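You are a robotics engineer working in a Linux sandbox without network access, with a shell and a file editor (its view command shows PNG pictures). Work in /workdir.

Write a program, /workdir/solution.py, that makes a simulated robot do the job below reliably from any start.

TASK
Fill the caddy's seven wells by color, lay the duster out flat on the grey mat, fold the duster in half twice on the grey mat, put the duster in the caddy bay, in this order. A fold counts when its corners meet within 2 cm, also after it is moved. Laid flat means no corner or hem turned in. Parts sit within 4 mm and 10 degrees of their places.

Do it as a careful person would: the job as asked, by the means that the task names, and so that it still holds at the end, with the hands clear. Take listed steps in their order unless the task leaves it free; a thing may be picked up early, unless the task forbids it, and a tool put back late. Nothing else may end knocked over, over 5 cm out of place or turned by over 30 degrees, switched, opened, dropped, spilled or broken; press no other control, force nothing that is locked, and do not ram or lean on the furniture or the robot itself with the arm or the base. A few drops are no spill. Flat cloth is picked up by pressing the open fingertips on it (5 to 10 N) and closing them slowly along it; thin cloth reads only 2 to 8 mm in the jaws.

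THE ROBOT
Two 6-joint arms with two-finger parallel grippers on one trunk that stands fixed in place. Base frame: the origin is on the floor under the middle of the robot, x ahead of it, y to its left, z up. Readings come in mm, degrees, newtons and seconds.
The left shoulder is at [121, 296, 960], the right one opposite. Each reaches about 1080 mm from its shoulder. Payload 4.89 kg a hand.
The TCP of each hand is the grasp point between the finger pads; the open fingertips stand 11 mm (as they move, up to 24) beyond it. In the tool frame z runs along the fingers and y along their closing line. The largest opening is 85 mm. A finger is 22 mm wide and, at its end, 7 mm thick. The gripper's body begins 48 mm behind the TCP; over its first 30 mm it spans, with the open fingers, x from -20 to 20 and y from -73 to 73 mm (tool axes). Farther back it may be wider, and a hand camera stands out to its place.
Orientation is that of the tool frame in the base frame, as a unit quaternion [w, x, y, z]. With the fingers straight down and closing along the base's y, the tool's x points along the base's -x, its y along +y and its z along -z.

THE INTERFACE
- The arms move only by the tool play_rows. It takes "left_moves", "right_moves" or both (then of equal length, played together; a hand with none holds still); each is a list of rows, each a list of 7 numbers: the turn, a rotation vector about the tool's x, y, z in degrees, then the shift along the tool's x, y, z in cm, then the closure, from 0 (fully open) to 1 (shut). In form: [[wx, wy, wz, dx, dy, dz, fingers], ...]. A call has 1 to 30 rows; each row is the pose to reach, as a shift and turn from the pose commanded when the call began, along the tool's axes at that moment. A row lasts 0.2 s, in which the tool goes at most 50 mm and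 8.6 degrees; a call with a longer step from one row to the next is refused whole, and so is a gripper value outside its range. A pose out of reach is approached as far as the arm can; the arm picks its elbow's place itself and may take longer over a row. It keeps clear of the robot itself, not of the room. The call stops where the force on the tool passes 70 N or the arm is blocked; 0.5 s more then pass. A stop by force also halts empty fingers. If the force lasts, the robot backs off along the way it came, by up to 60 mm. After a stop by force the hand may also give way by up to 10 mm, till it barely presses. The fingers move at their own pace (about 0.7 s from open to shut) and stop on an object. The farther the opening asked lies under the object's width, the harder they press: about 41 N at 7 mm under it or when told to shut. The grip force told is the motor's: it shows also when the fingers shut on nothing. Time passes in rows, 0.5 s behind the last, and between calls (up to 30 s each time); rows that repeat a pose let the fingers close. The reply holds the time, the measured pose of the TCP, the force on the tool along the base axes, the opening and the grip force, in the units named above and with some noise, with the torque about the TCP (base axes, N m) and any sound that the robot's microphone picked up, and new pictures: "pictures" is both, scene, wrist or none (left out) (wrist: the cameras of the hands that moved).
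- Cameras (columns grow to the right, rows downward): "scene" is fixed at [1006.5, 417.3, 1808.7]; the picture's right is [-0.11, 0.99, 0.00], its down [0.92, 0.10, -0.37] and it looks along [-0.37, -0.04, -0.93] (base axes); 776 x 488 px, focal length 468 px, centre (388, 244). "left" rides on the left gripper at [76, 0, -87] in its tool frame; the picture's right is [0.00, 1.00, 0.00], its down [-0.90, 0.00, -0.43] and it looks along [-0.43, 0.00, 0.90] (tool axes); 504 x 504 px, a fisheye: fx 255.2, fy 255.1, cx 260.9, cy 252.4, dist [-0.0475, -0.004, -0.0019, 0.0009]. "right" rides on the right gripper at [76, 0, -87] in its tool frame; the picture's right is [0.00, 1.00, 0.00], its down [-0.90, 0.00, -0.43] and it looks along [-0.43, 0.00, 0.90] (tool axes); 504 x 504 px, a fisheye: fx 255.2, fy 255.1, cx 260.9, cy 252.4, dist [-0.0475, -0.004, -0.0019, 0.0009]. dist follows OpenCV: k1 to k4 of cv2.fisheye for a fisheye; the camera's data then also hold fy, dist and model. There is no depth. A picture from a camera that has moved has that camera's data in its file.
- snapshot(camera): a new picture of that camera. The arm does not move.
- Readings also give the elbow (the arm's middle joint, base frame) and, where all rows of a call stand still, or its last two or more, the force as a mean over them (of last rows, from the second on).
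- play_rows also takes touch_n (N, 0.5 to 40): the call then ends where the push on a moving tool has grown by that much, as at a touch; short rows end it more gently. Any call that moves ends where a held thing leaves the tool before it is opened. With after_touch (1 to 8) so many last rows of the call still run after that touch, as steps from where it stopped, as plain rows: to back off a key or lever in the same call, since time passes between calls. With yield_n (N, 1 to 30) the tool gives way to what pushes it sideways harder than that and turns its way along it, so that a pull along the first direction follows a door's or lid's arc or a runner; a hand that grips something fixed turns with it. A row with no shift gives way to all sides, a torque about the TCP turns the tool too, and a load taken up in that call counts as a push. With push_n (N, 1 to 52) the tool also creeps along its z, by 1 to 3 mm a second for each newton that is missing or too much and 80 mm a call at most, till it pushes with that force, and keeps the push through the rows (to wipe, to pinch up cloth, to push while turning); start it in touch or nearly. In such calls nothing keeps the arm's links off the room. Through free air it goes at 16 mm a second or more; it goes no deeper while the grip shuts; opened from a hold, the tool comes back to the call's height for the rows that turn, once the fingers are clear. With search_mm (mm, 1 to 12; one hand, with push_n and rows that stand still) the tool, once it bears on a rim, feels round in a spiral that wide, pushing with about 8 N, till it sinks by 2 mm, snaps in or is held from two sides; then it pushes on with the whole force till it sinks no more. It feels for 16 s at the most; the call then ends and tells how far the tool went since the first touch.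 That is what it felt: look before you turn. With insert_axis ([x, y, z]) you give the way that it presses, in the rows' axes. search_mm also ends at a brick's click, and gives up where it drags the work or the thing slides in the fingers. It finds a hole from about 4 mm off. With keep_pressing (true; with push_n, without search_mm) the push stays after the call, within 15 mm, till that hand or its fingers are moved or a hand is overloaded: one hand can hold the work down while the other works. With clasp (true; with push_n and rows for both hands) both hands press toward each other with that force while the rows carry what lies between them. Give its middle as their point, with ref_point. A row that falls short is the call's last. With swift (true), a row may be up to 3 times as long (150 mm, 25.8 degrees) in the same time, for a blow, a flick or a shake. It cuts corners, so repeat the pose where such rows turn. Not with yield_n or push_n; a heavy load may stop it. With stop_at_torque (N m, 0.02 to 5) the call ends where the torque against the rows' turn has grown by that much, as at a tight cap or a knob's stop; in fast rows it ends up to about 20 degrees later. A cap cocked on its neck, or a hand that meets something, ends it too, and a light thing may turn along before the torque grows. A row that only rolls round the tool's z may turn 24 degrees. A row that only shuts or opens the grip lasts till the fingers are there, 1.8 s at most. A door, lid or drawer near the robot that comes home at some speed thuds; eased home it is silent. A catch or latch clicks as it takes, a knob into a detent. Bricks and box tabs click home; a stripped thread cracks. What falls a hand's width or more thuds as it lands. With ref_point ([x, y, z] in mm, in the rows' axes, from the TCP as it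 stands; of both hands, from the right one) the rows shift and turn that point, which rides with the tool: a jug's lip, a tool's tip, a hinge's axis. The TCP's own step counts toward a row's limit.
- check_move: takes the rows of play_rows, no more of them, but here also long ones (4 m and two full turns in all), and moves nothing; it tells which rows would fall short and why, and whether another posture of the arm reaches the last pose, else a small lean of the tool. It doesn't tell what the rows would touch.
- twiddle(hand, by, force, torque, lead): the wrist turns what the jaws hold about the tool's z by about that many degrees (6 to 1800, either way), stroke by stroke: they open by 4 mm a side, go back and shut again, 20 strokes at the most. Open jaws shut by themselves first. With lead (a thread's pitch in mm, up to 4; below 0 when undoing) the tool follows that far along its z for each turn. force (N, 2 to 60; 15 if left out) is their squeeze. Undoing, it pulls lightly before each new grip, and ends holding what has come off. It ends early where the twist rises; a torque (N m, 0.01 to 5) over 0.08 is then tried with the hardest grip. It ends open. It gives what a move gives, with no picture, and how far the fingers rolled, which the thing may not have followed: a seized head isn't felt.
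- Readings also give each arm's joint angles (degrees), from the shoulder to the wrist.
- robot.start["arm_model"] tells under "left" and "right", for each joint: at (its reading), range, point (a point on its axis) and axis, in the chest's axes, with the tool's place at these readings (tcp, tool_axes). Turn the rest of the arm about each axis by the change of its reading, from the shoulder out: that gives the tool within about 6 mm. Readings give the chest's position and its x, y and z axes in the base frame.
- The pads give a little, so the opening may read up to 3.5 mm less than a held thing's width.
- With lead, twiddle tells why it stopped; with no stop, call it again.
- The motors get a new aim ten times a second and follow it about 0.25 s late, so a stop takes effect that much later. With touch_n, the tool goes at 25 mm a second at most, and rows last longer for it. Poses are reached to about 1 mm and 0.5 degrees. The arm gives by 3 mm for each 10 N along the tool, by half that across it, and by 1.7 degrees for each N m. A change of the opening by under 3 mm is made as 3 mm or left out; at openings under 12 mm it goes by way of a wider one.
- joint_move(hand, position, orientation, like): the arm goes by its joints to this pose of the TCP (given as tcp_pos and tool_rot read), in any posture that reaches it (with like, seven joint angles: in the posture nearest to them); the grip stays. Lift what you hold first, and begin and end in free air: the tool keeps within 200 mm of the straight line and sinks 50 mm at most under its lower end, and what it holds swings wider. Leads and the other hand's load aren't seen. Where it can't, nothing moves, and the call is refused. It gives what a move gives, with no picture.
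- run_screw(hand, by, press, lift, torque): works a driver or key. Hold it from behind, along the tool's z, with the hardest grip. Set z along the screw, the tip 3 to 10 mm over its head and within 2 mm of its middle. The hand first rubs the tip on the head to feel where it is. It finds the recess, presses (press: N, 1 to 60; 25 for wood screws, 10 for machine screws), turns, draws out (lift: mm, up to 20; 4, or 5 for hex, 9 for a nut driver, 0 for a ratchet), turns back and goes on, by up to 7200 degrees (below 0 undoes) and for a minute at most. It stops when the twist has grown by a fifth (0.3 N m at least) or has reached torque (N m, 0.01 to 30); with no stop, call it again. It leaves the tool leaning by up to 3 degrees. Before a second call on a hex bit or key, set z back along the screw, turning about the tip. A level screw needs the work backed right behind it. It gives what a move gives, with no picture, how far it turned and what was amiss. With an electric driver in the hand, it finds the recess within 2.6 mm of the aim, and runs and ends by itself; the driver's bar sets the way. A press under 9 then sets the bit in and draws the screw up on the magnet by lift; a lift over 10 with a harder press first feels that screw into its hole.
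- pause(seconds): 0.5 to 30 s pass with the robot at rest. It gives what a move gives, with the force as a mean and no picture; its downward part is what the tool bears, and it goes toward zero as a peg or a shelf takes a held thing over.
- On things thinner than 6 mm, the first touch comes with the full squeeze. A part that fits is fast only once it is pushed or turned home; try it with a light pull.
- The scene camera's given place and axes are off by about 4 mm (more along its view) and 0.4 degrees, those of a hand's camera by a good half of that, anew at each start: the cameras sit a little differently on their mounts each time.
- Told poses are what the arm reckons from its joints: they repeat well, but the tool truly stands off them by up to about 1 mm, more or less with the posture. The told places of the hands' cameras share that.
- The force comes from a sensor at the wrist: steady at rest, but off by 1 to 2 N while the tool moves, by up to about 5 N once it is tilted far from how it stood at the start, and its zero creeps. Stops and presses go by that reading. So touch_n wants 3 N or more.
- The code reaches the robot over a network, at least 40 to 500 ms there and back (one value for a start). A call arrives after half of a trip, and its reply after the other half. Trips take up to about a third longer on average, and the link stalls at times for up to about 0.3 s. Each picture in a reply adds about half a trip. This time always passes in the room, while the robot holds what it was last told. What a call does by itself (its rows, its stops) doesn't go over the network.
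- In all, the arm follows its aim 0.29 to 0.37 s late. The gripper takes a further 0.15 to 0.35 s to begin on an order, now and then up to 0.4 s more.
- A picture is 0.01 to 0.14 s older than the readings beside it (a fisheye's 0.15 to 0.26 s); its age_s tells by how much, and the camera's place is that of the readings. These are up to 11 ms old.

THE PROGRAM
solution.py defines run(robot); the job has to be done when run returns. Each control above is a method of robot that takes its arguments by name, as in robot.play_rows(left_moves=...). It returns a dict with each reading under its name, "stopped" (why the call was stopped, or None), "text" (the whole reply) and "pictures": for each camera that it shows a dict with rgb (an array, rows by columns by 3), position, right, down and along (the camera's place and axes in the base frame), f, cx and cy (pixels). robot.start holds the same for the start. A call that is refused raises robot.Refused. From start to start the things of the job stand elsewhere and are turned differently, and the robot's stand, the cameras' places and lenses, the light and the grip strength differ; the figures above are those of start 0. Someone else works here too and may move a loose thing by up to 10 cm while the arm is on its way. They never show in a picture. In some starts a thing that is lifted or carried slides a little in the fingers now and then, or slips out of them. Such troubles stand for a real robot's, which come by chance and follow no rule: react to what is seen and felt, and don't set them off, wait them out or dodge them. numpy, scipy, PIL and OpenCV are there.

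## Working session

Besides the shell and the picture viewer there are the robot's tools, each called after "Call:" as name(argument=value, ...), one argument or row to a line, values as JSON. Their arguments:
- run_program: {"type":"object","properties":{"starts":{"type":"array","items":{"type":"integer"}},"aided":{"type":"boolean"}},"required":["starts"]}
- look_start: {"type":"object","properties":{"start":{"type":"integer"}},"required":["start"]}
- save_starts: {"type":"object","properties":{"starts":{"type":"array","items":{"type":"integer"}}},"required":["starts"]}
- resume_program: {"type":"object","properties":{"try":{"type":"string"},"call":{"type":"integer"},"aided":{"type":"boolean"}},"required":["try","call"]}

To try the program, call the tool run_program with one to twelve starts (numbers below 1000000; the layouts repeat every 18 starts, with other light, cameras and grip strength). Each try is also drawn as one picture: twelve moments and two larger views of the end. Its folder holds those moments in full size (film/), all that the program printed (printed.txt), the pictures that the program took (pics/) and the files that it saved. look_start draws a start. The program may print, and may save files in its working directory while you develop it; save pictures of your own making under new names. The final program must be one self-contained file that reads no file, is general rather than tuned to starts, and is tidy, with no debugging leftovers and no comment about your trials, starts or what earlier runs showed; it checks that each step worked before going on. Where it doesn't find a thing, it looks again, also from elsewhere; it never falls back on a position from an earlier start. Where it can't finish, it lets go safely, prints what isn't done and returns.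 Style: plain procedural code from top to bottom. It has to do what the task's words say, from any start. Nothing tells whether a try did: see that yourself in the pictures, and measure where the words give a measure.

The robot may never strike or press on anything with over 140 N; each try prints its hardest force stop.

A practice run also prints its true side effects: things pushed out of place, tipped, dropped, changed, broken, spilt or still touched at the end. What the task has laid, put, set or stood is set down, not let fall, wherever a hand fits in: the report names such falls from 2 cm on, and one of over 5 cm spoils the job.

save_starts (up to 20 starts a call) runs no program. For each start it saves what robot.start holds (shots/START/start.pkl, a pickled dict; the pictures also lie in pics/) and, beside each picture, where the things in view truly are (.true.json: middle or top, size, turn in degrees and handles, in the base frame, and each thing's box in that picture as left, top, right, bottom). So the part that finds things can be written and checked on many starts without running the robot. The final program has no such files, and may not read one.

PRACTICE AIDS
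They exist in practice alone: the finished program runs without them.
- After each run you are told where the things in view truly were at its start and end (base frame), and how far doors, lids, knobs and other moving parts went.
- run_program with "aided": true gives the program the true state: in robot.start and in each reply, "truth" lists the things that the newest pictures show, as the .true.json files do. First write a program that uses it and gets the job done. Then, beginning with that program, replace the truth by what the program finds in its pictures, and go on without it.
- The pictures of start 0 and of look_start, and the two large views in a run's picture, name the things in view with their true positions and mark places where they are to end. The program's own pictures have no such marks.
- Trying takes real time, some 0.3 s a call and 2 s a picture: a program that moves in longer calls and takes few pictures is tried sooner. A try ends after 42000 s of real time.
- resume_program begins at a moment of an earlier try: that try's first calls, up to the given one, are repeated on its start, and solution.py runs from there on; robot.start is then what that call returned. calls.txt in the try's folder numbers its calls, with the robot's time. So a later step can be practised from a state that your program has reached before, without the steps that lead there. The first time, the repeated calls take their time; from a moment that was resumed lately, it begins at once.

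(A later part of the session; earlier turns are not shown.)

```bash
cd /workdir/dev; sed -n 520,834p cloth.py
```

```text
            if hang_and_lay(tracks, {hand: (corner, unit(along + other)) for hand, (corner, along, other) in ends.items()}, 40.0) and flipped and hands_apart() > 225.0:
                lay_hem_down(tracks, ahead)
            else:
                let_go(HANDS, 45.0)
            return True
    return False


def unfold(ring):
    """Hangs a folded duster from the loose end of its top layer, which lets the other layers fall away; False if that is out of reach."""
    creased = np.array([3.0, 3.0 * (share(ring) < 0.4)])
    return lay_by_hem(ring, [(creased @ (ring[k] > ring.mean(0)), k, *hems) for _, k, *hems in likely_corners(ring)])


def on_mat(ring):
    return bool((abs(ring) < MAT_HALF + 3.0).all())


def corner_lack(ring):
    """The corners that an outline's sides make, and how far it stays from each."""
    quad = four_corners(ring)
    return quad, np.array([dist(ring, corner).min() for corner in quad])


def bluntness(ring, corner):
    """How much of the outline's tip is missing near this corner, going by the hems right beside it."""
    k = dist(ring, corner).argmin()
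    return dist(ring, meeting(line_through(stretch(ring, k - 40, k - 14)), line_through(stretch(ring, k + 14, k + 40)))).min()


def corners_out(ring, slack):
    log('#b%d' % max(bluntness(ring, c) for c in four_corners(ring))) #DBG
    return all(max(lack, bluntness(ring, corner)) < slack for corner, lack in zip(*corner_lack(ring)))


def iron_corners(ring, slack):
    """Irons outward over each corner that is turned in; False if there is none in reach."""
    quad, lacks = corner_lack(ring)
    ironed = False
    for corner, lack in zip(quad[lacks > slack], lacks[lacks > slack]):
        outward = unit(corner - quad.mean(0))
        held, length = corner - (2.0 * lack + 32.0) * outward, min(2.0 * lack + 40.0, 85.0)
        for hand in sorted(HANDS, key=lambda hand: abs(dist(shoulder(hand), held) - 650.0)):
            tracks = plan_ways({hand: [(at(held + along * outward, MAT_TOP), bearing(outward)) for along in (7.0, length / 2)]})
            if tracks and hover(tracks, 14.0):
                log('#i%d' % lack) #DBG
                iron({hand: (held, outward, max((reaching(hand, *stop) for stop in tracks[hand]), key=lambda found: found[2])[1])}, length)
                rise_clear([hand])
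                park(hand)
                ironed = True
                break
    return ironed


def lies_flat(ring, slack):
    if share(ring) < 0.88:
        return False
    quad, lack = corner_lack(ring)
    sides = side_lengths(ring)
    dent = max(cv2.pointPolygonTest(np.float32(quad), tuple(point), True) for point in ring[::5])
    log('flat?', round(share(ring), 3), sides.round(), np.round(lack, 1), round(dent, 1)) #DBG
    return share(ring) > 0.985 - slack / 250.0 and max(SIDE - 8.0 - sides.min(), lack.max(), dent - 2.0) < slack and on_mat(ring)


def lay_flat(folded):
    """Drags, hangs and irons the duster till it lies flat on the mat; tells its outline.
    The longer it gets no flatter, the more freely the corners are chosen; once it is nearly flat, the worst ones are taken."""
    chance, widest, stalls, slack, touched_up = np.random.default_rng(int(S['now']['clock'])), 0.0, 0, 10.0, False
    S['ironed'] = np.zeros(2)
    while S['now']['clock'] < V['until']:
        ring = survey()
        if lies_flat(ring, slack):
            ring = measured(ring, MAT_TOP + 2.0)
            if ring is not None and corners_out(ring, slack + 1.0) and plan_fold(crease_line(ring)):
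                return ring
            ring = survey()
        touched_up = not touched_up and share(ring) > 0.92 and on_mat(ring) and iron_corners(ring, slack - 1.0)
        if touched_up:
            continue
        slack = min(slack + 0.6 * (share(ring) > 0.92), 14.0)
        stalls = 0 if share(ring) > widest + 0.03 else stalls + 1
        widest = max(widest, share(ring))
        corners = [((flaw if share(ring) < 0.92 else max(3.0 - flaw, 0.0)) + min(stalls, 2) * chance.random(), *rest) for flaw, *rest in likely_corners(ring)]
        if cv2.pointPolygonTest(np.float32(ring), tuple(on_caddy(BAY)), True) > 20.0:
            lift_from_bay(ring)
        elif ring[:, 0].mean() > MAT_HALF[0]:
            drag_onto_mat(ring)
        elif folded and share(ring) < 0.6 and unfold(ring):
            folded = False
        elif share(ring) < (0.7 if stalls % 4 == 3 else 0.33) or not lay_by_hem(ring, corners, 14.0 if share(ring) > 0.42 else 7.0):
            open_out(ring)
            widest, folded = 0.0, False
    raise Trouble('the duster does not lie flat')


# ---------------------------------------------------------------- the first fold

def midline(ring, yaw):
    """The middles of the two opposite sides of an outline that lie along `yaw`, in that order."""
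    quad = four_corners(ring)
    middles = (quad + np.roll(quad, -1, 0)) / 2
    k = np.argmin(middles @ heading(yaw))
    return middles[k], middles[k - 2]


def measured(ring, z):
    """The duster's outline after a close look along its midline; None where that doesn't agree with `ring`.
    Along the line of sight the place of `ring` is the truer one."""
    near, far = midline(ring, 90.0)
    close = duster_outline(view_over((near + far) / 2, bearing(far - near), 1100.0), z)
    if close is None or abs(share(close) - share(ring)) > 0.08:
        return None
    off = ((near + far) - np.sum(midline(close, 90.0), 0)) / 2
    log('close', round(share(close), 3), side_lengths(close).round(1), four_corners(close).round().astype(int).tolist(), 'off', off.round(1)) #DBG
    return close + (off @ unit(far - near)) * unit(far - near) if np.linalg.norm(off) < 12.0 else None


def crease_line(ring):
    """The ends of the cloth's own midline. Ironing leaves a low ridge, so the ironed half looks narrower than it is."""
    near, far = midline(ring, 90.0)
    across = heading(bearing(far - near) - 90.0)
    slack = SIDE - 1.0 - 2.0 * np.mean([dist(end, (near + far) / 2) for end in midline(ring, bearing(across))])
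    return np.array([near, far]) + np.clip(slack / 2, 0.0, 5.0) * round(S['ironed'] @ across) * across


def plan_fold(line):
    """Tracks that lift the duster by this line, trail its halves to the right and lay it down with one end over the bench's edge."""
    along, end = unit(line[1] - line[0]), np.array([188.0 if S['oblique'] else 110.0, EDGE - OVERHANG + dist(*line) / 2])
    stops = (265.0, 30.0, 124.0), (150.0, 30.0, 106.0), (105.0, 0.0, 93.0), (20.0, 0.0, 22.0), (0.0, 0.0, 12.0)
    for inside, far in itertools.product((25.0, 40.0, 55.0), sorted(HANDS, key=lambda hand: hand != S['lead'])):
        grips = {hand: (line[1] - inside * along if hand == far else line[0] + inside * along, bearing(along) + 90.0) for hand in HANDS}
        route = swung(grips, 165.0, end + [-270.0, 30.0], -90.0 if far == 'left' else 90.0)
        route += [(end + [-back, inward], z, *route[-1][2:]) for back, inward, z in stops]
        tracks = plan_ways(bar_ways(grips, route))
        if tracks:
            log('  plan', inside, far) #DBG
            return tracks
    return None


def fold_once(ring):
    """Doubles the flat duster by hanging it from its midline. A thick pinch has taken more of one half and is let go."""
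    line = crease_line(ring)
    log('fold 1', *line, 'mid', *midline(ring, 90.0), 'ironed', S['ironed'].round(1)); dbg_cloth('flat') #DBG
    tracks = plan_fold(line)
    for hand in HANDS:
        park(hand)
    if hover(tracks, 43.0):
        press({hand: (track[0][0], reaching(hand, *track[0])[1]) for hand, track in tracks.items()}, 43.0)
        if gather(HANDS) and max(map(width, HANDS)) < 5.9:
            follow(tracks, 1)
        let_go(HANDS)


def lies_folded(ring, long_side, slack):
    """Whether an outline is that of the duster folded with its layers on one another: a layer that is off sticks out."""
    if abs(share(ring) * 2.0 * SIDE / long_side - 1.0) > 0.2:
        return False
    quad, lack = corner_lack(ring)
    excess = np.sort(side_lengths(ring)) - [SIDE / 2, SIDE / 2, long_side, long_side]
    dent = max(abs(cv2.pointPolygonTest(np.float32(quad), tuple(point), True)) for point in ring[::5])
    log('folded?', round(share(ring), 3), excess.round(1), lack.round(1), round(dent, 1)); dbg_save(long_side, ring) #DBG
    return max(excess.max() - 4.0, -excess.min() - 8.0, lack.max(), dent + 2.0) < slack


# ---------------------------------------------------------------- the second fold

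def face_rot(hand, tilt):
    """Fingers slanting down toward the bench, one above the other; wrist and camera keep away from the other hand."""
    return turn([1.0, 0.0, 0.0], tilt) @ tool_rot(0.0 if hand == 'left' else 180.0, 7.0)


def jaw_pose(tip, R, opening=0.0):
    """TCP, rotation and opening with the end of the lower finger's pad at `tip`."""
    return np.asarray(tip, float) + opening / 2 * np.sign(R[1, 1]) * R[:, 1] - finger_length(opening) * R[:, 2], R, opening


def face_leg(xs, ys, z, tilt):
    """A leg that brings the shut fingertips of both hands to these places, slanting as much more as the reach asks for."""
    stops = {}
    for hand, x, y in zip(HANDS, xs, np.broadcast_to(ys, 2)):
        slants = [jaw_pose([x, y, MAT_TOP + z], face_rot(hand, slant)) for slant in np.arange(tilt, 61.0, 3.0)]
        stops[hand] = next((stop for stop in slants if margin(hand, *stop[:2]) > 6.0), slants[-1])
    return stops, 1


def edge_poses(xs, out, z, opening):
    """Poses with the lower fingertips at these places along the bench's edge, so far out from it and so high over it."""
    return {hand: jaw_pose([x, EDGE - out, TABLE + z], face_rot(hand, 50.0 if S['oblique'] else 60.0), opening) for hand, x in zip(HANDS, xs)}


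def take_overhang(xs):
    """Brings a finger of each hand up under the cloth that juts over the bench's edge and closes the other one on it."""
    stop = lambda *place: edge_poses(xs, *place)
    together((stop(35.0, -36.0, 85.0), 2))
    for out in (2.8, 5.5):
        together((stop(out, -36.0, 85.0), 4), ({}, 1))
        if together((stop(out, -12.0, 85.0), 8), touch_n=6.0):
            together((stop(out, 5.0, 85.0), 3), ({}, 1), *[(stop(3.5, 5.0, w), 1) for w in np.linspace(76.0, 0.0, 10)], ({}, 3))
            log('# faces', [width(hand) for hand in HANDS], out) #DBG
            return all(1.2 < width(hand) < 5.5 for hand in HANDS)
    together((stop(35.0, -36.0, 85.0), 2), (stop(35.0, 20.0, 85.0), 2))
    return False


def slip_out():
    """Lifts the upper fingers off the cloth and draws the lower ones out from under it."""
    held = {hand: (fingertips(hand), pose(hand)[1]) for hand in HANDS}
    stop = lambda back, up: {hand: jaw_pose(tip + [0.0, -back, up], R, 16.0) for hand, (tip, R) in held.items()}
    together((stop(0.0, 0.0), 3), ({}, 2), (stop(24.0, 3.0), 5), (stop(50.0, 80.0), 2))


def trailing_corner(pic, x, outward):
    """The near corner, on the side toward `outward`, of the cloth that trails from the hands."""
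    end = hem_at(pic, np.array([x, -193.0]), heading(-90.0), 45.0)
    side = hem_at(pic, end + 15.0 * outward + [0.0, 18.0], outward, 35.0)
    return np.array([side[0], hem_at(pic, np.array([side[0], end[1]]) - 14.0 * outward, heading(-90.0), 15.0)[1]])


def fold_again(ring):
    """Takes the doubled duster by its jutting end, wipes it over the bench's edge onto the mat and brings that end back onto the other.
    False where the trailing end, now seen from below, shows a layer that is short."""
    band = ring[abs(ring[:, 1] - EDGE - 8.0) < 8.0]
    if len(band) < 20 or abs(np.ptp(band[:, 0]) - SIDE / 2) > 25.0:
        return False
    sides = np.array([band[:, 0].min(), band[:, 0].max()])
    xs = sides + [16.0, -16.0]
    overhangs = 1.25 * (EDGE - np.array([ring[abs(ring[:, 0] - x) < 10.0, 1].min() for x in xs]))
    log('# over', overhangs.round()) #DBG
    park(S['lead'])
    if not (abs(overhangs - 20.0).max() < 11.0 and arrive(edge_poses(xs, 35.0, 70.0, 85.0))):
        return False
    short = 0.0
    if take_overhang(xs):
        dbg_cloth('gripped', 'left') #DBG
        aside = min(0.0, MAT_HALF[0] - 18.0 - sides[1])
        way = [(EDGE - 30.0, 290.0, 15.0), (EDGE - 42.0, 290.0, 15.0), (EDGE - 38.0, 170.0, 15.0), (EDGE - 38.0, 170.0, 15.0), (-180.0, 100.0, 15.0), (-50.0, 100.0, 21.0), (32.0, 108.0, 27.0)]
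        together(face_leg(xs, EDGE - 5.0, 40.0, 45.0), *[face_leg(xs + aside, *stop) for stop in way], ({}, 2), speed=140.0)
        together(face_leg(xs + aside, -108.0, 80.0, 15.0), ({}, 3), speed=100.0)
        pics = [snap(hand) for hand in HANDS]
        corners = np.array([trailing_corner(pic, x, heading(yaw)) for pic, x, yaw in zip(pics, xs + aside, (180.0, 0.0))])
        short = hem_inside(pics[0], corners[0], heading(90.0), heading(0.0), MAT_TOP + 3.0)
        log('# short', short) #DBG
        log('  trailing', corners.round(1).tolist()); dbg_cloth('back') #DBG
        xs, ys = xs + np.mean(corners[:, 0] - sides) - 5.0, corners[:, 1] + 18.0
        together(face_leg(xs, ys + 15.0, 25.0, 40.0), face_leg(xs, ys, 11.0, 45.0), ({}, 2), speed=80.0)
    slip_out()
    return short < 16.0


# ---------------------------------------------------------------- stowing


def scoop(hand, fold, outward, R):
    """Holds the folded duster down with one fingertip near its fold, while the other slides on the mat and turns the fold up against it.
    Tells whether the fingers hold just the four layers; where they don't, the next try takes a wider or a narrower flap."""
    def stop(opening, z):
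        Q = turn(np.cross(UP, at(outward, 0.0)), np.degrees(4.0 / (max(opening, 12.0) + 7.0))) @ R
        return tip_pose(at(fold - flap * outward, z), Q, opening) + opening / 2 * np.sign(Q[:2, 1] @ outward) * Q[:, 1], Q, opening

    flap = S['flaps'][-1]
    span, push = flap + 17.0, 17.0
    travel(hand, *stop(span, MAT_TOP + 70.0))
    expected, fold = fold, hem_at(look(hand), fold, outward)
    log('# fold seen', round((fold - expected) @ outward, 1), flap) #DBG
    if dist(fold, expected) > 10.0:
        return False
    move(hand, stop(span, MAT_TOP + 26.0), (*stop(span, MAT_TOP + 9.0), 3))
    move(hand, (None, None, None, 8), push_n=push)
    z = pose(hand)[0][2] - stop(span, 0.0)[0][2]
    move(hand, *[stop(opening, z) for opening in np.arange(span - 3.5, 11.0, -3.5)], stop(0.0, z), (None, None, None, 4), push_n=push)
    taken = width(hand)
    move(hand, (pose(hand)[0] + 9.0 * UP, None, None, 2), (None, None, None, 2))
    log('  scooped %s>%s' % (taken, width(hand))); dbg_cloth('scooped', hand) #DBG
    S['flaps'].append(flap + 3.5 * np.sign(5.0 - taken))
    return width(hand) > 2.2 and taken < (5.6 if len(S['flaps']) < 4 else 8.5)


def stow(ring):
    """Takes the folded duster by the middle of its last fold, swings it round on the mat and draws it over the wall into the bay.
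    It never hangs free, which would let its layers part."""
    hand, (loose, fold) = S['lead'], midline(ring, 90.0)
    closing, yaw = bearing(fold - loose), (S['caddy'][1] + 45.0) % 90.0 - 45.0
    outward, pivot = heading(closing), loose + SIDE / 4 * heading(closing - 90.0)
    arm = axes(closing) @ (fold - PIN * outward - pivot)
    swing = zip(np.linspace(closing, yaw + 10.0, 7), np.linspace(0.0, 12.0, 7), [0.0] + [14.0] * 5 + [22.0])
    way = [(at(pivot + (arm + [onward, 0.0]) @ axes(angle), MAT_TOP + z), angle) for angle, onward, z in swing]
    lay = (-140.0, V['over']), (-10.0, V['over']), (46.0, 45.0), (58.0, 22.0), (56.0, 12.0)
    way += [(at(on_caddy(BAY) + step * heading(yaw), WELL_FLOOR + z), yaw) for step, z in lay]
    tracks = plan_ways({hand: way}) if room_to_pinch(fold) else None
    log('stow', bool(tracks)); dbg_cloth('packet') #DBG
    if tracks:
        if scoop(hand, fold, outward, reaching(hand, *tracks[hand][0])[1]):
            follow(tracks, 1, 7, speed=80.0)
            dbg_cloth('hanging', hand) #DBG
            follow(tracks, 7, speed=80.0)
        let_go([hand], 24.0 if has_cloth([hand]) and over_caddy(fingertips(hand)[:2]) else PIN + 10.0)


def corners_apart(ring, toward, z):
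    """How far the hems of the folded duster are seen to end from its loose corner, which lies `toward` from its middle."""
    quad = four_corners(ring)
    k = np.argmax(quad @ heading(toward))
    hems = np.array([unit(quad[k - 3] - quad[k]), unit(quad[k - 1] - quad[k])])
    pic = view_over(quad[k] + 15.0 * hems.sum(0), 90.0, CLOSE_LOOK)
    offsets = [hem_inside(pic, quad[k], *pair, z) for pair in (hems, hems[::-1])]
    log('# apart', offsets); dbg_save('close%d' % toward, ring, pic) #DBG
    return np.hypot(*offsets)


def in_bay():
    """The duster's outline if it lies inside the bay, else None."""
    ring = duster_outline(view_over(on_caddy(BAY), 90.0, 965.0), WELL_FLOOR + 6.0)
    if ring is not None: log('# bay', side_lengths(ring).round(), ((ring - on_caddy(BAY)) @ axes(S['caddy'][1]).T).min(0), ((ring - on_caddy(BAY)) @ axes(S['caddy'][1]).T).max(0)) #DBG
    return ring if ring is not None and abs((ring - on_caddy(BAY)) @ axes(S['caddy'][1]).T).max() < BAY_HALF + 10.0 else None
```

```bash
cd /workdir/dev; cat core.py kin.py bench.py dbg.py states.py mk.sh
```

```text
import itertools

import cv2
import numpy as np
from scipy import ndimage
from scipy.optimize import least_squares, linear_sum_assignment
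from scipy.spatial.transform import Rotation

HANDS = ('left', 'right')
UP = np.array([0.0, 0.0, 1.0])
LENS = np.array([76.0, 0.0, -87.0])        # hand camera, tool frame
TABLE, MAT_TOP = 720.0, 722.0
MAT_HALF = np.array([200.0, 220.0])
WALLS = np.array([715.0, 345.0])           # at the bench's end and behind it, from the mat's middle
ARM_RADIUS = 65.0
HAND_BULK = np.array([[85.0, 0.0, -92.0], [0.0, 62.0, -58.0], [0.0, -62.0, -58.0]])

S = {}                                     # robot, newest readings and what has been found


class Trouble(Exception):
    """A step that can't be finished."""


# ---------------------------------------------------------------- geometry

def unit(v):
    v = np.asarray(v, float)
    return v / (np.linalg.norm(v) + 1e-12)


def dist(a, b):
    return np.linalg.norm(np.asarray(a)[..., :2] - np.asarray(b)[..., :2], axis=-1)


def at(xy, z):
    return np.array([xy[0], xy[1], z], float)


def heading(deg):
    return np.array([np.cos(np.radians(deg)), np.sin(np.radians(deg))])


def bearing(v):
    return float(np.degrees(np.arctan2(v[1], v[0])))


def wrap(deg):
    return (deg + 180.0) % 360.0 - 180.0


def axes(deg):
    """Rows: the x and y directions of a frame turned by `deg`."""
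    return np.array([heading(deg), heading(deg + 90.0)])


def turn(axis, deg):
    x, y, z = unit(axis)
    K = np.array([[0.0, -z, y], [z, 0.0, -x], [-y, x, 0.0]])
    return np.eye(3) + np.sin(np.radians(deg)) * K + (1.0 - np.cos(np.radians(deg))) * K @ K


def tool_rot(yaw, tilt=0.0):
    """Fingers down, camera behind them as seen along `yaw`, fingertips swung forward by `tilt`."""
    return turn(UP, yaw) @ turn([0, 1, 0], 180.0 - tilt)


def reach_rot(yaw, tilt):
    """Fingertips swung toward `yaw` by `tilt`, with the camera above them."""
    return tool_rot(yaw + 180.0, -tilt)


# ---------------------------------------------------------------- readings and moves, in the bench's frame

def to_bench(p):
    return S['bench'] @ (np.asarray(p, float) - S['origin'])


def note(reply):
    S['now'].update({k: v for k, v in reply.items() if k != 'pictures'})
    return reply


def pose(hand):
    w, x, y, z = S['now'][hand + '_tool_rot']
    return to_bench(S['now'][hand + '_tcp_pos']), S['bench'] @ Rotation.from_quat([x, y, z, w]).as_matrix()


def width(hand):
    return S['now'][hand + '_grip_width']


def force(hand):
    return S['bench'] @ S['now'][hand + '_force']


def closure(opening):
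    return float(np.clip(1.0 - opening / 85.0, 0.0, 1.0))


def finger_length(opening):
    """How far the fingertips stand beyond the TCP."""
    return float(np.interp(opening, [0, 20, 42, 60, 85], [23.5, 23.3, 21.8, 18.5, 10.7]))


def sample(hand, stops, speed):
    """Poses and openings, one for each row, along straight legs through `stops` (place, rotation, opening, rows)."""
    p, R = pose(hand)
    w = S['opening'][hand]
    rows = []
    for stop in stops:
        q, Q, v, n = (old if new is None else new for old, new in zip((p, R, w, 1), (*stop, None, None, None)))
        spin = Rotation.from_matrix(R.T @ Q).as_rotvec()
        n = int(np.ceil(max(n, np.linalg.norm(q - p) / (0.2 * speed), np.degrees(np.linalg.norm(spin)) / 8.0)))
        rows += [(p + t * (q - p), R @ Rotation.from_rotvec(t * spin).as_matrix(), w + t * (v - w)) for t in np.arange(1, n + 1) / n]
        p, R, w = q, Q, v
    return rows


def play(tracks, **options):
    """Plays the rows of one or both hands; tells whether they all ran."""
    n = max(len(track) for track in tracks.values())
    for first in range(0, n, 30):
        moves = {}
        for hand, track in tracks.items():
            p, R = pose(hand)
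            rows = (track + [track[-1]] * n)[first:min(first + 30, n)]
            moves[hand + '_moves'] = [[*np.degrees(Rotation.from_matrix(R.T @ Q).as_rotvec()).tolist(), *(R.T @ (q - p) / 10).tolist(), closure(w)]
                                      for q, Q, w in rows]
            S['opening'][hand] = rows[-1][2]
        reply = note(S['robot'].play_rows(**moves, **options))
        if reply['stopped'] or 'short by' in reply['text']:
            if not options: log('SHORT', (reply['stopped'] or '')[:70], [l[-130:] for l in reply['text'].split('\n') if 'short by' in l]) #DBG
            return False
    return True


def move(hand, *stops, speed=220.0, **options):
    return play({hand: sample(hand, stops, speed)}, **options)


def placed(pic):
    """A picture with its camera's place and axes in the bench's frame."""
    return {**pic, 'position': to_bench(pic['position']), **{k: S['bench'] @ pic[k] for k in ('right', 'down', 'along')}}


def snap(camera):
    pic = placed(note(S['robot'].snapshot(camera=camera))['pictures'][camera])
    pic['position'] = pic['position'] + S['lens_shift'][camera] @ [pic['right'], pic['down'], pic['along']]
    return pic


def begin(robot):
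    S.update(robot=robot, now=dict(robot.start), origin=np.zeros(3), bench=np.eye(3), arms=read_arms(robot.start))
    S['opening'] = {hand: width(hand) for hand in HANDS}
    S['lens_shift'] = {camera: np.zeros(3) for camera in (*HANDS, 'scene')}


def read_arms(start):
    """Link lengths of both arms, from the arm model."""
    arms = {}
    for hand, model in start['arm_model'].items():
        pts = np.array(model['point']) + start['chest position']
        n = np.array(model['axis'][1])
        flat = lambda v: np.linalg.norm(v - (v @ n) * n)
        along = np.array(model['axis'][5])
        tool_z = np.array(model['axis'][6])
        wrist = pts[5] + ((pts[6] - pts[5]) @ along) * along
        arms[hand] = dict(base=pts[0], side=(wrist - pts[0]) @ n, upper=flat(pts[3] - pts[1]), fore=flat(pts[4] - pts[3]),
                          neck=flat(wrist - pts[4]), hand=abs((np.array(model['tcp']) + start['chest position'] - wrist) @ tool_z))
    return arms


def posture(hand, p, R):
    """Spare reach (mm), roll of the last joint (degrees) and the arm's joints as points, elbow up."""
    arm = S['arms'][hand]
    base = to_bench(arm['base'])
    wrist = p - arm['hand'] * R[:, 2]
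    d = wrist - base
    phi = np.arctan2(d[1], d[0]) - np.arcsin(np.clip(arm['side'] / np.hypot(d[0], d[1]), -1, 1))
    out, n = np.array([np.cos(phi), np.sin(phi), 0.0]), np.array([-np.sin(phi), np.cos(phi), 0.0])
    u = unit(np.cross(R[:, 2], n))
    e = wrist - arm['neck'] * u - base
    r, h = e @ out, e[2]
    span = np.hypot(r, h)
    a, b = arm['upper'], arm['fore']
    rise = np.arctan2(h, r) + np.arccos(np.clip((a * a + span * span - b * b) / (2 * a * span), -1, 1))
    elbow = base + a * (np.cos(rise) * out + np.sin(rise) * UP)
    roll = np.degrees(np.arctan2(R[:, 1] @ -u, R[:, 0] @ -u))
    return a + b - span, roll, [base, elbow, base + r * out + h * UP, wrist - arm['neck'] * u, wrist, p]


def travel(hand, p, R, opening=None, speed=240.0):
    """To a pose through free air, round the arm's own shoulder, rolling the way that the last joint allows."""
    p0, R0 = pose(hand)
    r0, r1 = posture(hand, p0, R0)[1], posture(hand, p, R)[1]
    outward = lambda q, z: at(q - S['arms'][hand]['hand'] * z - shoulder(hand), 0.0)
    nearest = min(380.0, *(np.linalg.norm(outward(q, Q[:, 2])) for q, Q in ((p0, R0), (p, R))))
    n = int(max(abs(r1 - r0) / 24.0, dist(p, p0) / 144.0)) + 1
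    stops = []
    for t in np.arange(1, n) / n:
        q, z = p0 + t * (p - p0), unit(R0[:, 2] + t * (R[:, 2] - R0[:, 2]))
        q += max(nearest - np.linalg.norm(outward(q, z)), 0.0) * unit(outward(q, z))
        y = unit(np.cross(z, [1.0, 0.0, 0.0]))
        Q = np.column_stack([np.cross(y, z), y, z])
        stops.append((q, Q @ turn(UP, posture(hand, q, Q)[1] - r0 - t * (r1 - r0)), opening))
    return move(hand, *stops, (p, R, opening), speed=speed)


def margin(hand, p, R):
    """How far (mm) a pose stays from the arm's limits and from the walls."""
    spare, roll, joints = posture(hand, p, R)
    arm = np.array(joints[1:5])[:, :2] + ARM_RADIUS
    bulk = (p + HAND_BULK @ R.T)[:, :2] + 22.0
    return min(spare - 6.0, 2.0 * (169.0 - abs(roll)), np.min(WALLS - arm), np.min(WALLS - bulk))


def shoulder(hand):
    return to_bench(S['arms'][hand]['base'])


def park(hand, wider=0.0):
    """Draws a hand back from the bench, out of the other's way and of the scene camera's view."""
    yaw = wider + (130.0 if hand == 'left' else 90.0)
    p = at(shoulder(hand)[:2] + 420.0 * heading(yaw), 1050.0)
    if np.linalg.norm(pose(hand)[0] - p) > 20.0:
        travel(hand, p, tool_rot(yaw))


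def look(hand):
    move(hand, (None, None, None, 1))
    return snap(hand)


def look_from(hand, spot, height, opening=None):
    """A picture of the hand's camera from about this place, the camera above the fingers."""
    ahead = bearing(spot[:2] - shoulder(hand)[:2])
    side = 1.0 if posture(hand, *pose(hand))[1] > -90.0 else -1.0
    options = []
    for short in (0.0, 60.0, 120.0, 200.0):
        for tilt in (12.0, 24.0):
            for yaw in ahead + np.arange(-90.0, 91.0, 10.0):
                R = reach_rot(yaw, tilt)
                p = at(spot[:2] - (0.25 * (height - TABLE) + short) * heading(yaw), height) - R @ LENS
                roll = posture(hand, p, R)[1]
                if margin(hand, p, R) > 0:
                    options.append((short + tilt + abs(yaw - ahead) / 3 + 40 * (roll * side < 0), p, R))
    if not options:
        raise Trouble('a place on the bench is out of sight')
    travel(hand, *min(options, key=lambda o: o[0])[1:], opening)
    return look(hand)


# ---------------------------------------------------------------- the job

def shift_scene_camera(shift):
    scene = placed(S['robot'].start['pictures']['scene'])
    S['lens_shift']['scene'] += np.array([scene[k] for k in ('right', 'down', 'along')]) @ shift


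def find_bench():
    """Sets the bench's frame on the mat, finds the caddy roughly and chooses the hand that leads."""
    scene = placed(S['robot'].start['pictures']['scene'])
    centre, yaw, scale, fitting = find_mat(scene)
    if fitting < 0.4:
        scene = snap('scene')
        centre, yaw, scale, fitting = find_mat(scene)
    if fitting < 0.3:
        raise Trouble('the mat is not to be seen')
    shift_scene_camera((scene['position'] - at(centre, MAT_TOP)) * (1.0 / scale - 1.0))
    S.update(origin=at(centre, 0.0), bench=turn(UP, -yaw))
    S['caddy'] = find_caddy(placed(S['robot'].start['pictures']['scene']), (0.0, 50.0), (750.0, 330.0))[1:]
    S['oblique'] = dist(shoulder('right'), (0.0, 0.0)) > 1000.0
    S['lead'] = 'left' if S['oblique'] else 'right'


def feel_edge(hand, y):
    """Where a light touch finds the bench's edge, which is expected at `y`."""
    R, start = tool_rot(90.0), np.array([150.0, y - 22.0, TABLE - 9.0 + finger_length(0.0)])
    travel(hand, start + 110.0 * UP, R, 0.0)
    move(hand, (start + [0.0, -12.0, 15.0],), (start + [0.0, -12.0, 0.0],), (start, None, None, 2))
    touched = not move(hand, (start + [0.0, 24.0, 0.0], None, None, 22), touch_n=4.0)
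    felt = fingertips(hand)[1] + 11.0
    log('felt', touched, round(felt - EDGE, 1), round(y - EDGE, 1), force(hand).round(1)) #DBG
    move(hand, (start, None, None, 2), (start + 150.0 * UP,))
    return felt if touched else y


def true_bench(hand):
    """Moves the bench's frame, and the scene camera's place with it, to where the hand sees the mat and feels the bench's edge."""
    centre, _, _, fitting = fit_mat(without_hand(look_from(hand, np.array([0.0, -40.0]), 1100.0, 0.0)), np.zeros(2), 0.0)
    x, y = centre * (fitting > 0.35)
    shift = np.array([x, feel_edge(hand, EDGE + y) - EDGE, 0.0])
    shift_scene_camera(shift)
    S.update(origin=S['origin'] + shift @ S['bench'], caddy=(S['caddy'][0] - shift[:2], S['caddy'][1]))
    dbg_bench() #DBG



import time
T0=time.time()
def log(*a):
    with open('log.txt','a') as f: print('%4d'%S['now'].get('clock',0),*a,file=f)
def tr(name):
    return [x for x in S['now'].get('truth') or [] if x['name'] in name]
def dbg_part(xy,R):
    T=[to_bench(x['centre'])[:2] for x in tr(('paint pot','wax stick'))]
    if T:
        d=xy-min(T,key=lambda t:dist(t,xy)); log('  seen-true along,left',(axes(bearing(R[:,2]))@d).round(1))
def dbg_parts():
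    if 'truth' not in S['now']: return
    S['now'].update(truth=S['robot'].snapshot(camera='scene').get('truth'))
    log('  parts',[(int(x['size'][0]),to_bench(x['centre']).round().astype(int).tolist(),x['tilt']) for x in tr(('paint pot','wax stick'))])
DROP=set()
def dbg_drop(hand,k):
    if k not in DROP: return False
    DROP.discard(k); p,R=pose(hand)
    move(hand,(p,turn(at(heading(bearing(R[:,2])+30+S['now']['clock']*37%120),0),-34 if k<3 else -20)@R)); move(hand,(None,None,width(hand)+8,1),(None,None,None,4)); move(hand,(p,R,0.0)); return True
np.set_printoptions(precision=2,suppress=True,linewidth=170,legacy='1.25')
def dbg_cloth(tag,cam=None):
    if 'truth' not in S['now']: return
    if cam: note(S['robot'].snapshot(camera=cam))
    d=tr(('duster',))
    if not d: return log(tag,'unseen')
    d=d[0]; C=np.array([to_bench(c) for c in d['own_corners']]); C[:,2]-=722
    G=np.linalg.norm(C[:,None]-C,axis=2); pairs=min(max(G[0,1],G[2,3]),max(G[0,3],G[1,2]))
    log('TRUE',tag,' '.join('(%d,%d,%d)'%tuple(c.round()) for c in C),'top',d['top_z']-722,'open',d['lies_open'],'pairs %d all %d'%(pairs,G.max()),'w',width('left'),width('right'))
MATS=[{'top': [582.0, 547.0, 722.0], 'yaw': -45.0}, {'top': [798.0, 25.0, 722.0], 'yaw': -90.0}, {'top': [582.0, 547.0, 722.0], 'yaw': -45.0}, {'top': [798.0, 25.0, 722.0], 'yaw': -90.0}, {'top': [582.0, 547.0, 722.0], 'yaw': -45.0}, {'top': [582.0, 547.0, 722.0], 'yaw': -45.0}, {'top': [798.0, -25.0, 722.0], 'yaw': -90.0}, {'top': [798.0, -25.0, 722.0], 'yaw': -90.0}, {'top': [582.0, 547.0, 722.0], 'yaw': -45.0}, {'top': [798.0, -125.0, 722.0], 'yaw': -90.0}, {'top': [798.0, 25.0, 722.0], 'yaw': -90.0}, {'top': [582.0, 547.0, 722.0], 'yaw': -45.0}, {'top': [798.0, -25.0, 722.0], 'yaw': -90.0}, {'top': [582.0, 547.0, 722.0], 'yaw':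 -45.0}, {'top': [798.0, -25.0, 722.0], 'yaw': -90.0}, {'top': [798.0, -25.0, 722.0], 'yaw': -90.0}, {'top': [798.0, 25.0, 722.0], 'yaw': -90.0}, {'top': [582.0, 547.0, 722.0], 'yaw': -45.0}]
def dbg_begin(robot,start=None):
    begin(robot)
    for h in HANDS: S['opening'][h]=width(h) if width(h)>8 else 0.0
    m=MATS[start%18] if start is not None else [x for x in note(robot.snapshot(camera='scene'))['truth'] if x['name']=='grey mat'][0]
    S['origin']=at(m['top'],0); S['bench']=turn(UP,-m['yaw'])
    S['oblique']=dist(shoulder('right'),(0,0))>1000.
    S['lead']='left' if S['oblique'] else 'right'
    S['caddy']=np.array([508.,42.]),0.
V={}
def dbg_diff(tag,cam):
    note(S['robot'].snapshot(camera=cam)); d=tr(('duster',))
    if not d: return log(tag,'unseen')
    C=np.array([to_bench(c) for c in d[0]['own_corners']])
    log(tag,'span01 %d span32 %d'%(dist(C[0],C[1]),dist(C[3],C[2])),(C[3]-C[0]).round(),(C[2]-C[1]).round(),'w',width('left'),width('right'))
def dbg_bench():
    if 'truth' not in S['now']: return
    m=[x for x in S['robot'].start['truth'] if x['name']=='grey mat'][0]
    log('# bench',to_bench(m['top'])[:2].round(1),round(wrap(m['yaw']+np.degrees(np.arctan2(S['bench'][1,0],S['bench'][0,0]))),2))
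SAVED=[]
def dbg_save(tag,ring,pic=None):
    import pickle
    d=tr(('duster',))
    SAVED.append((S['now']['clock'],tag,ring,np.array([to_bench(c) for c in d[0]['own_corners']]) if d else None,S['origin'],S['bench'],dict(S['lens_shift']),pic and {**pic,'rgb':np.nan_to_num(pic['rgb']).astype(np.uint8)}))
    pickle.dump(SAVED,open('rings.pkl','wb'))
STATES={162: {'clock': 567.3, 'origin': [583.06, 547.04, 0.0], 'yaw': -45.49, 'quad': [[185.1, -197.1], [188.1, -45.6], [37.0, -44.6], [37.0, -195.1]], 'ls': {'left': [0.6, 0.0, 0.0], 'right': [0.0, 0.0, 0.0], 'scene': [-4.59, 0.1, -2.34]}}, 163: {'clock': 253.0, 'origin': [798.08, 27.28, 0.0], 'yaw': -90.106, 'quad': [[122.6, -207.2], [123.6, -56.7], [-26.6, -52.5], [-25.5, -202.6]], 'ls': {'left': [0.0, 0.0, 0.0], 'right': [-0.5, 0.0, 0.0], 'scene': [-0.06, -9.83, 10.41]}}, 164: {'clock': 263.0, 'origin': [580.1, 549.1, 0.0], 'yaw': -45.104, 'quad': [[190.7, -193.3], [192.1, -41.5], [39.3, -41.5], [41.8, -195.2]], 'ls': {'left': [-0.4, 0.0, 0.0], 'right': [0.0, 0.0, 0.0], 'scene': [1.95, -2.41, 1.25]}}, 165: {'clock': 286.5, 'origin': [799.04, 26.57, 0.0], 'yaw': -90.214, 'quad': [[132.5, -194.3], [129.9, -46.8], [-18.5, -45.7], [-14.5, -195.3]], 'ls': {'left': [0.0, 0.0, 0.0], 'right': [-2.7, 0.0, 0.0], 'scene': [1.61, 6.39, -5.98]}}, 166: {'clock': 266.9, 'origin': [581.78, 548.05, 0.0], 'yaw': -45.236, 'quad': [[182.9, -199.3], [191.2, -49.5], [41.8, -42.2], [38.8, -193.6]], 'ls': {'left': [4.1, 0.0, 0.0], 'right': [0.0, 0.0, 0.0], 'scene': [-7.09, 2.0, 6.29]}}, 167: {'clock': 510.3, 'origin': [583.44, 545.17, 0.0], 'yaw': -44.962, 'quad': [[186.5, -193.8], [191.8, -45.5], [37.2, -42.1], [36.9, -194.2]], 'ls': {'left': [-1.3, 0.0, 0.0], 'right': [0.0, 0.0, 0.0], 'scene': [-5.97, 8.1, 0.58]}}, 168: {'clock': 253.0, 'origin':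 [799.03, -22.66, 0.0], 'yaw': -90.377, 'quad': [[116.8, -198.7], [122.3, -46.9], [-30.5, -42.4], [-33.0, -193.5]], 'ls': {'left': [0.0, 0.0, 0.0], 'right': [2.5, 0.0, 0.0], 'scene': [11.8, 5.63, -14.42]}}, 169: {'clock': 271.2, 'origin': [797.69, -24.47, 0.0], 'yaw': -89.838, 'quad': [[108.0, -207.3], [118.3, -57.9], [-31.5, -50.9], [-40.2, -197.7]], 'ls': {'left': [0.0, 0.0, 0.0], 'right': [1.0, 0.0, 0.0], 'scene': [3.94, -6.45, -3.66]}}, 170: {'clock': 467.9, 'origin': [583.52, 544.34, 0.0], 'yaw': -45.057, 'quad': [[196.2, -190.6], [192.5, -39.6], [41.0, -45.0], [44.5, -198.4]], 'ls': {'left': [-2.8, 0.0, 0.0], 'right': [0.0, 0.0, 0.0], 'scene': [1.33, 2.88, -14.57]}}, 171: {'clock': 344.2, 'origin': [797.16, -125.28, 0.0], 'yaw': -89.76, 'quad': [[127.0, -196.3], [127.0, -50.6], [-22.0, -46.2], [-22.0, -197.5]], 'ls': {'left': [0.0, 0.0, 0.0], 'right': [0.5, 0.0, 0.0], 'scene': [-2.53, 4.15, -6.02]}}, 172: {'clock': 535.0, 'origin': [796.77, 25.91, 0.0], 'yaw': -89.613, 'quad': [[132.1, -192.8], [131.9, -47.7], [-16.4, -46.0], [-15.8, -192.1]], 'ls': {'left': [0.0, 0.0, 0.0], 'right': [-1.3, 0.0, 0.0], 'scene': [2.07, -2.26, 6.14]}}, 173: {'clock': 342.1, 'origin': [580.76, 545.23, 0.0], 'yaw': -44.59, 'quad': [[232.4, -200.8], [207.8, -40.3], [56.4, -50.1], [58.4, -194.7]], 'ls': {'left': [0.7, 0.0, 0.0], 'right': [0.0, 0.0, 0.0], 'scene': [-0.91, 0.61, 8.95]}}}
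cd /workdir/dev; cat core.py kin.py see.py parts.py cloth.py "$@" > ../solution.py; python3 -m py_compile ../solution.py
```

```bash
cd /workdir/dev; cat t55.py; ls ../runs | tail -12; python3 t55.py 150 151 152 153 154 155 156 2>&1 | tail -60
```

```text
# scoop: shift of each layer's corner along y (bottom..top), first scoops only
import sys,glob,re,numpy as np
rows=[]
for run in sys.argv[1:]:
  for f in sorted(glob.glob('/workdir/runs/%s_start*/log.txt'%run)):
    s=int(re.search(r'start(\d+)',f)[1]); st={}; n=0; seen='?'
    for l in open(f):
        w=l.split()
        if len(w)>2 and w[1]=='TRUE' and '(' in l:
            st[w[2]]=np.array([list(map(int,m)) for m in re.findall(r'\((-?\d+),(-?\d+),(-?\d+)\)',l)]); st[w[2]+'top']=float(re.search(r'top ([\d.]+)',l)[1])
            if w[2]=='flat': n=0
            if w[2]=='scooped' and 'flat' in st:
                F=st['flat']; far=F[:,1]>F[:,1].mean(); right=F[:,0]>F[:,0].mean()
                try: o=[np.flatnonzero(a&b)[0] for a,b in((far,~right),(far,right),(~far,right),(~far,~right))]
                except: continue
                P=st['packet'][o]; n+=1
                if n==1: rows.append((P[2:,1].mean()-P[:2,1].mean(),'%s %d %s %-9s seen %5s top %2d>%2d len %s y %s dy %s'%(run,s,'D' if s%18 in(0,2,4,5,8,11,13,17) else 'H',sc,seen,st['packettop'],st['scoopedtop'],ln,P[:,1]-P[0,1],(st['scooped'][o]-P)[:,1])))
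        if len(w)>2 and w[1]=='scooped': sc=w[2]
        if 'fold seen' in l: seen=w[4]
        if len(w)>2 and w[1]=='close':
            q=np.array(eval(re.search(r'\[\[.*\]\]',l)[0])); ln=int(np.sort(q[:,1])[2:].mean()-np.sort(q[:,1])[:2].mean())
for r in sorted(rows): print('%5.1f'%r[0],r[1])
156_start198
156_start199
156_start200
156_start201
156_start202
156_start203
156_start204
156_start205
156_start206
156_start207
156_start208
156_start209
-18.0 155 203 D 3.5>3.5   seen   0.0 top 15>18 len 152 y [  0   0 -18 -18] dy [-5 -9 -8 -6]
-17.5 152 175 D 3.7       seen   1.0 top 16>18 len 151 y [  0   1 -20 -14] dy [ -8 -15 -11 -11]
-15.0 152 180 D 4.4       seen   2.5 top 16>18 len 152 y [  0   1 -17 -12] dy [ 0 -3 -5 -5]
-14.5 152 181 H 3.6       seen   2.0 top 19>17 len 151 y [  0  -1 -19 -11] dy [-3 -8 -5 -5]
-13.5 154 202 D 7.7>2.8   seen  -0.5 top 18>32 len 151 y [  0   3 -15  -9] dy [ 0 -7 -1  2]
-12.5 152 179 D 6.7       seen  -1.5 top 18>27 len 151 y [  0   3 -16  -6] dy [ 0 -5  0  0]
-12.0 155 209 D 7.1>1.9   seen   0.5 top 22>24 len 150 y [  0 -21 -17 -28] dy [-1 -3 -4 -3]
-11.5 155 198 D 7.6>6.9   seen   1.5 top 26>25 len 151 y [  0 -15 -17 -21] dy [-5 -9 -8 -7]
-11.5 155 202 D 2.8>2.8   seen  -1.0 top 17>30 len 152 y [  0   0 -15  -8] dy [ 0 -4  0 13]
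-11.5 155 205 H 0.0>0.0   seen   1.5 top 15>21 len 155 y [  0 -12 -18 -17] dy [-1 -2  1  7]
-11.0 153 195 H 3.7>3.7   seen   1.0 top 18>16 len 152 y [  0   0 -13  -9] dy [ 0 -2  1  0]
-10.0 152 178 H 7.1       seen  -1.0 top 17>18 len 152 y [  0   0 -10 -10] dy [ 0 -1 -1 -6]
-10.0 153 190 H 3.6>3.1   seen  -1.0 top 15>20 len 153 y [  0  -3 -12 -11] dy [ 0 -6 -7 -6]
 -9.5 152 184 D 10.4      seen   0.5 top 14>20 len 152 y [  0  -1 -12  -8] dy [ 0 -6 -3  0]
 -9.0 152 185 D 2.9       seen   1.0 top 18>17 len 151 y [  0  -1 -10  -9] dy [-3 -8 -7 -8]
 -8.5 155 201 H 3.2>2.8   seen  -0.5 top 18>21 len 152 y [  0   0 -11  -6] dy [-2 -8 -8 -9]
 -8.5 155 201 H 4.4>4.0   seen  -1.0 top 17>24 len 152 y [ 0  0 -9 -8] dy [-2 -8 -7 -7]
 -8.0 155 200 D 3.1>2.9   seen   0.5 top 17>24 len 151 y [  0   0 -10  -6] dy [-1 -8 -5  1]
 -7.5 155 208 H 3.9>3.7   seen  -1.5 top 18>20 len 153 y [ 0 14 -1  0] dy [ 0  1 -2  6]
 -7.0 152 182 D 7.9       seen   0.5 top 15>18 len 152 y [  0  -3 -10  -7] dy [-1 -9 -7 -8]
 -6.5 153 196 H 8.0>7.1   seen  -2.0 top 15>18 len 154 y [ 0  2 -7 -4] dy [ 0 -4 -3  0]
 -6.5 156 203 D 6.7>3.5   seen  -2.0 top 21>22 len 152 y [ 0 -4 -8 -9] dy [ -1  -9 -10 -12]
 -6.0 155 205 H 4.8>4.5   seen   1.0 top 17>32 len 154 y [ 0 -5 -8 -9] dy [ 0 -3 -3 18]
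 -5.5 156 202 D 12.2>11.9 seen  -0.5 top 19>22 len 149 y [  0  -9  -9 -11] dy [-1 -6  2  0]
 -4.0 155 207 H 5.7>5.2   seen  -0.5 top 17>24 len 151 y [ 0 -1 -4 -5] dy [ 0 -6 -9 -7]
 -4.0 156 201 H 6.8>2.4   seen   0.0 top 19>45 len 150 y [ 0 -3 -6 -5] dy [-3 -8 -7  8]
 -3.5 155 202 D 7.7>2.8   seen  -1.5 top 17>30 len 149 y [ 0 -1 -4 -4] dy [ 0 -3 -2  5]
 -3.0 153 187 H 4.3>4.0   seen   0.0 top 15>28 len 149 y [ 0 -1 -4 -3] dy [ 0 -8 -8 14]
 -3.0 154 204 H 4.5>4.5   seen  -1.0 top 15>18 len 149 y [ 0 -6 -5 -7] dy [ -2  -8 -10  -9]
 -2.5 153 189 H 8.0>4.0   seen   0.5 top 17>35 len 150 y [ 0  2 -3  0] dy [ -1 -11 -12   7]
 -2.5 155 204 H 8.3>7.0   seen  -0.5 top 15>25 len 149 y [ 0 -2 -4 -3] dy [ 0 -4 -3 -2]
 -2.5 156 199 H 2.7>2.7   seen  -2.0 top 15>42 len 151 y [ 0  1 -2 -2] dy [ 0 -9 -8  8]
 -2.0 153 186 H 6.4>3.2   seen  -4.0 top 22>22 len 152 y [ 0 -8 -5 -7] dy [  0  -9 -11  -8]
 -1.0 152 177 H 4.8       seen   3.0 top 18>20 len 147 y [  0  -6   7 -15] dy [ -5  -7  -8 -10]
 -1.0 155 206 D 6.5>1.5   seen   1.0 top 12>23 len 150 y [ 0  2 -2  2] dy [ 0  0 -1 27]
 -0.5 156 206 D 2.9>2.5   seen  -1.5 top 14>36 len 152 y [ 0 -9 -5 -5] dy [ 0 -3 -4 17]
  0.0 156 207 H 6.3>1.7   seen   1.5 top 15>20 len 149 y [ 0  4 -3  7] dy [  0 -10  -9  11]
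  1.5 156 205 H 3.6>1.5   seen   2.0 top 14>40 len 152 y [ 0 -1  0  2] dy [ 0 -2 -2 18]
  2.0 152 174 H 6.4       seen   0.5 top 21>23 len 151 y [  0 -14   0 -10] dy [ -1 -14 -15 -15]
  2.0 154 208 H 3.7>2.1   seen   0.0 top 16>33 len 150 y [ 0 -3  3 -2] dy [-1 -1  0 12]
  2.0 156 209 D 4.3>1.9   seen   0.0 top 17>21 len 148 y [ 0 -6 -3  1] dy [-1 -4 -5 19]
  2.5 156 204 H 3.5>1.6   seen   1.5 top 19>20 len 149 y [ 0  2 -1  8] dy [ 0 -3 -2  8]
  5.0 152 176 H 6.5       seen  -0.5 top 18>24 len 153 y [  0 -20   0 -10] dy [-1 -9 -2 -7]
  5.0 153 194 H 6.6>3.1   seen   1.0 top 16>34 len 147 y [ 0 -1 10 -1] dy [ 2  2  6 11]
 10.0 153 194 H 2.3>2.0   seen  -0.5 top 20>20 len 151 y [ 0  2 -3 25] dy [-3 -8 -1  4]
 41.5 155 204 H 6.7>2.9   seen   3.0 top 27>25 len 146 y [ 0 16 52 47] dy [ 0 -5 -7 -9]
```

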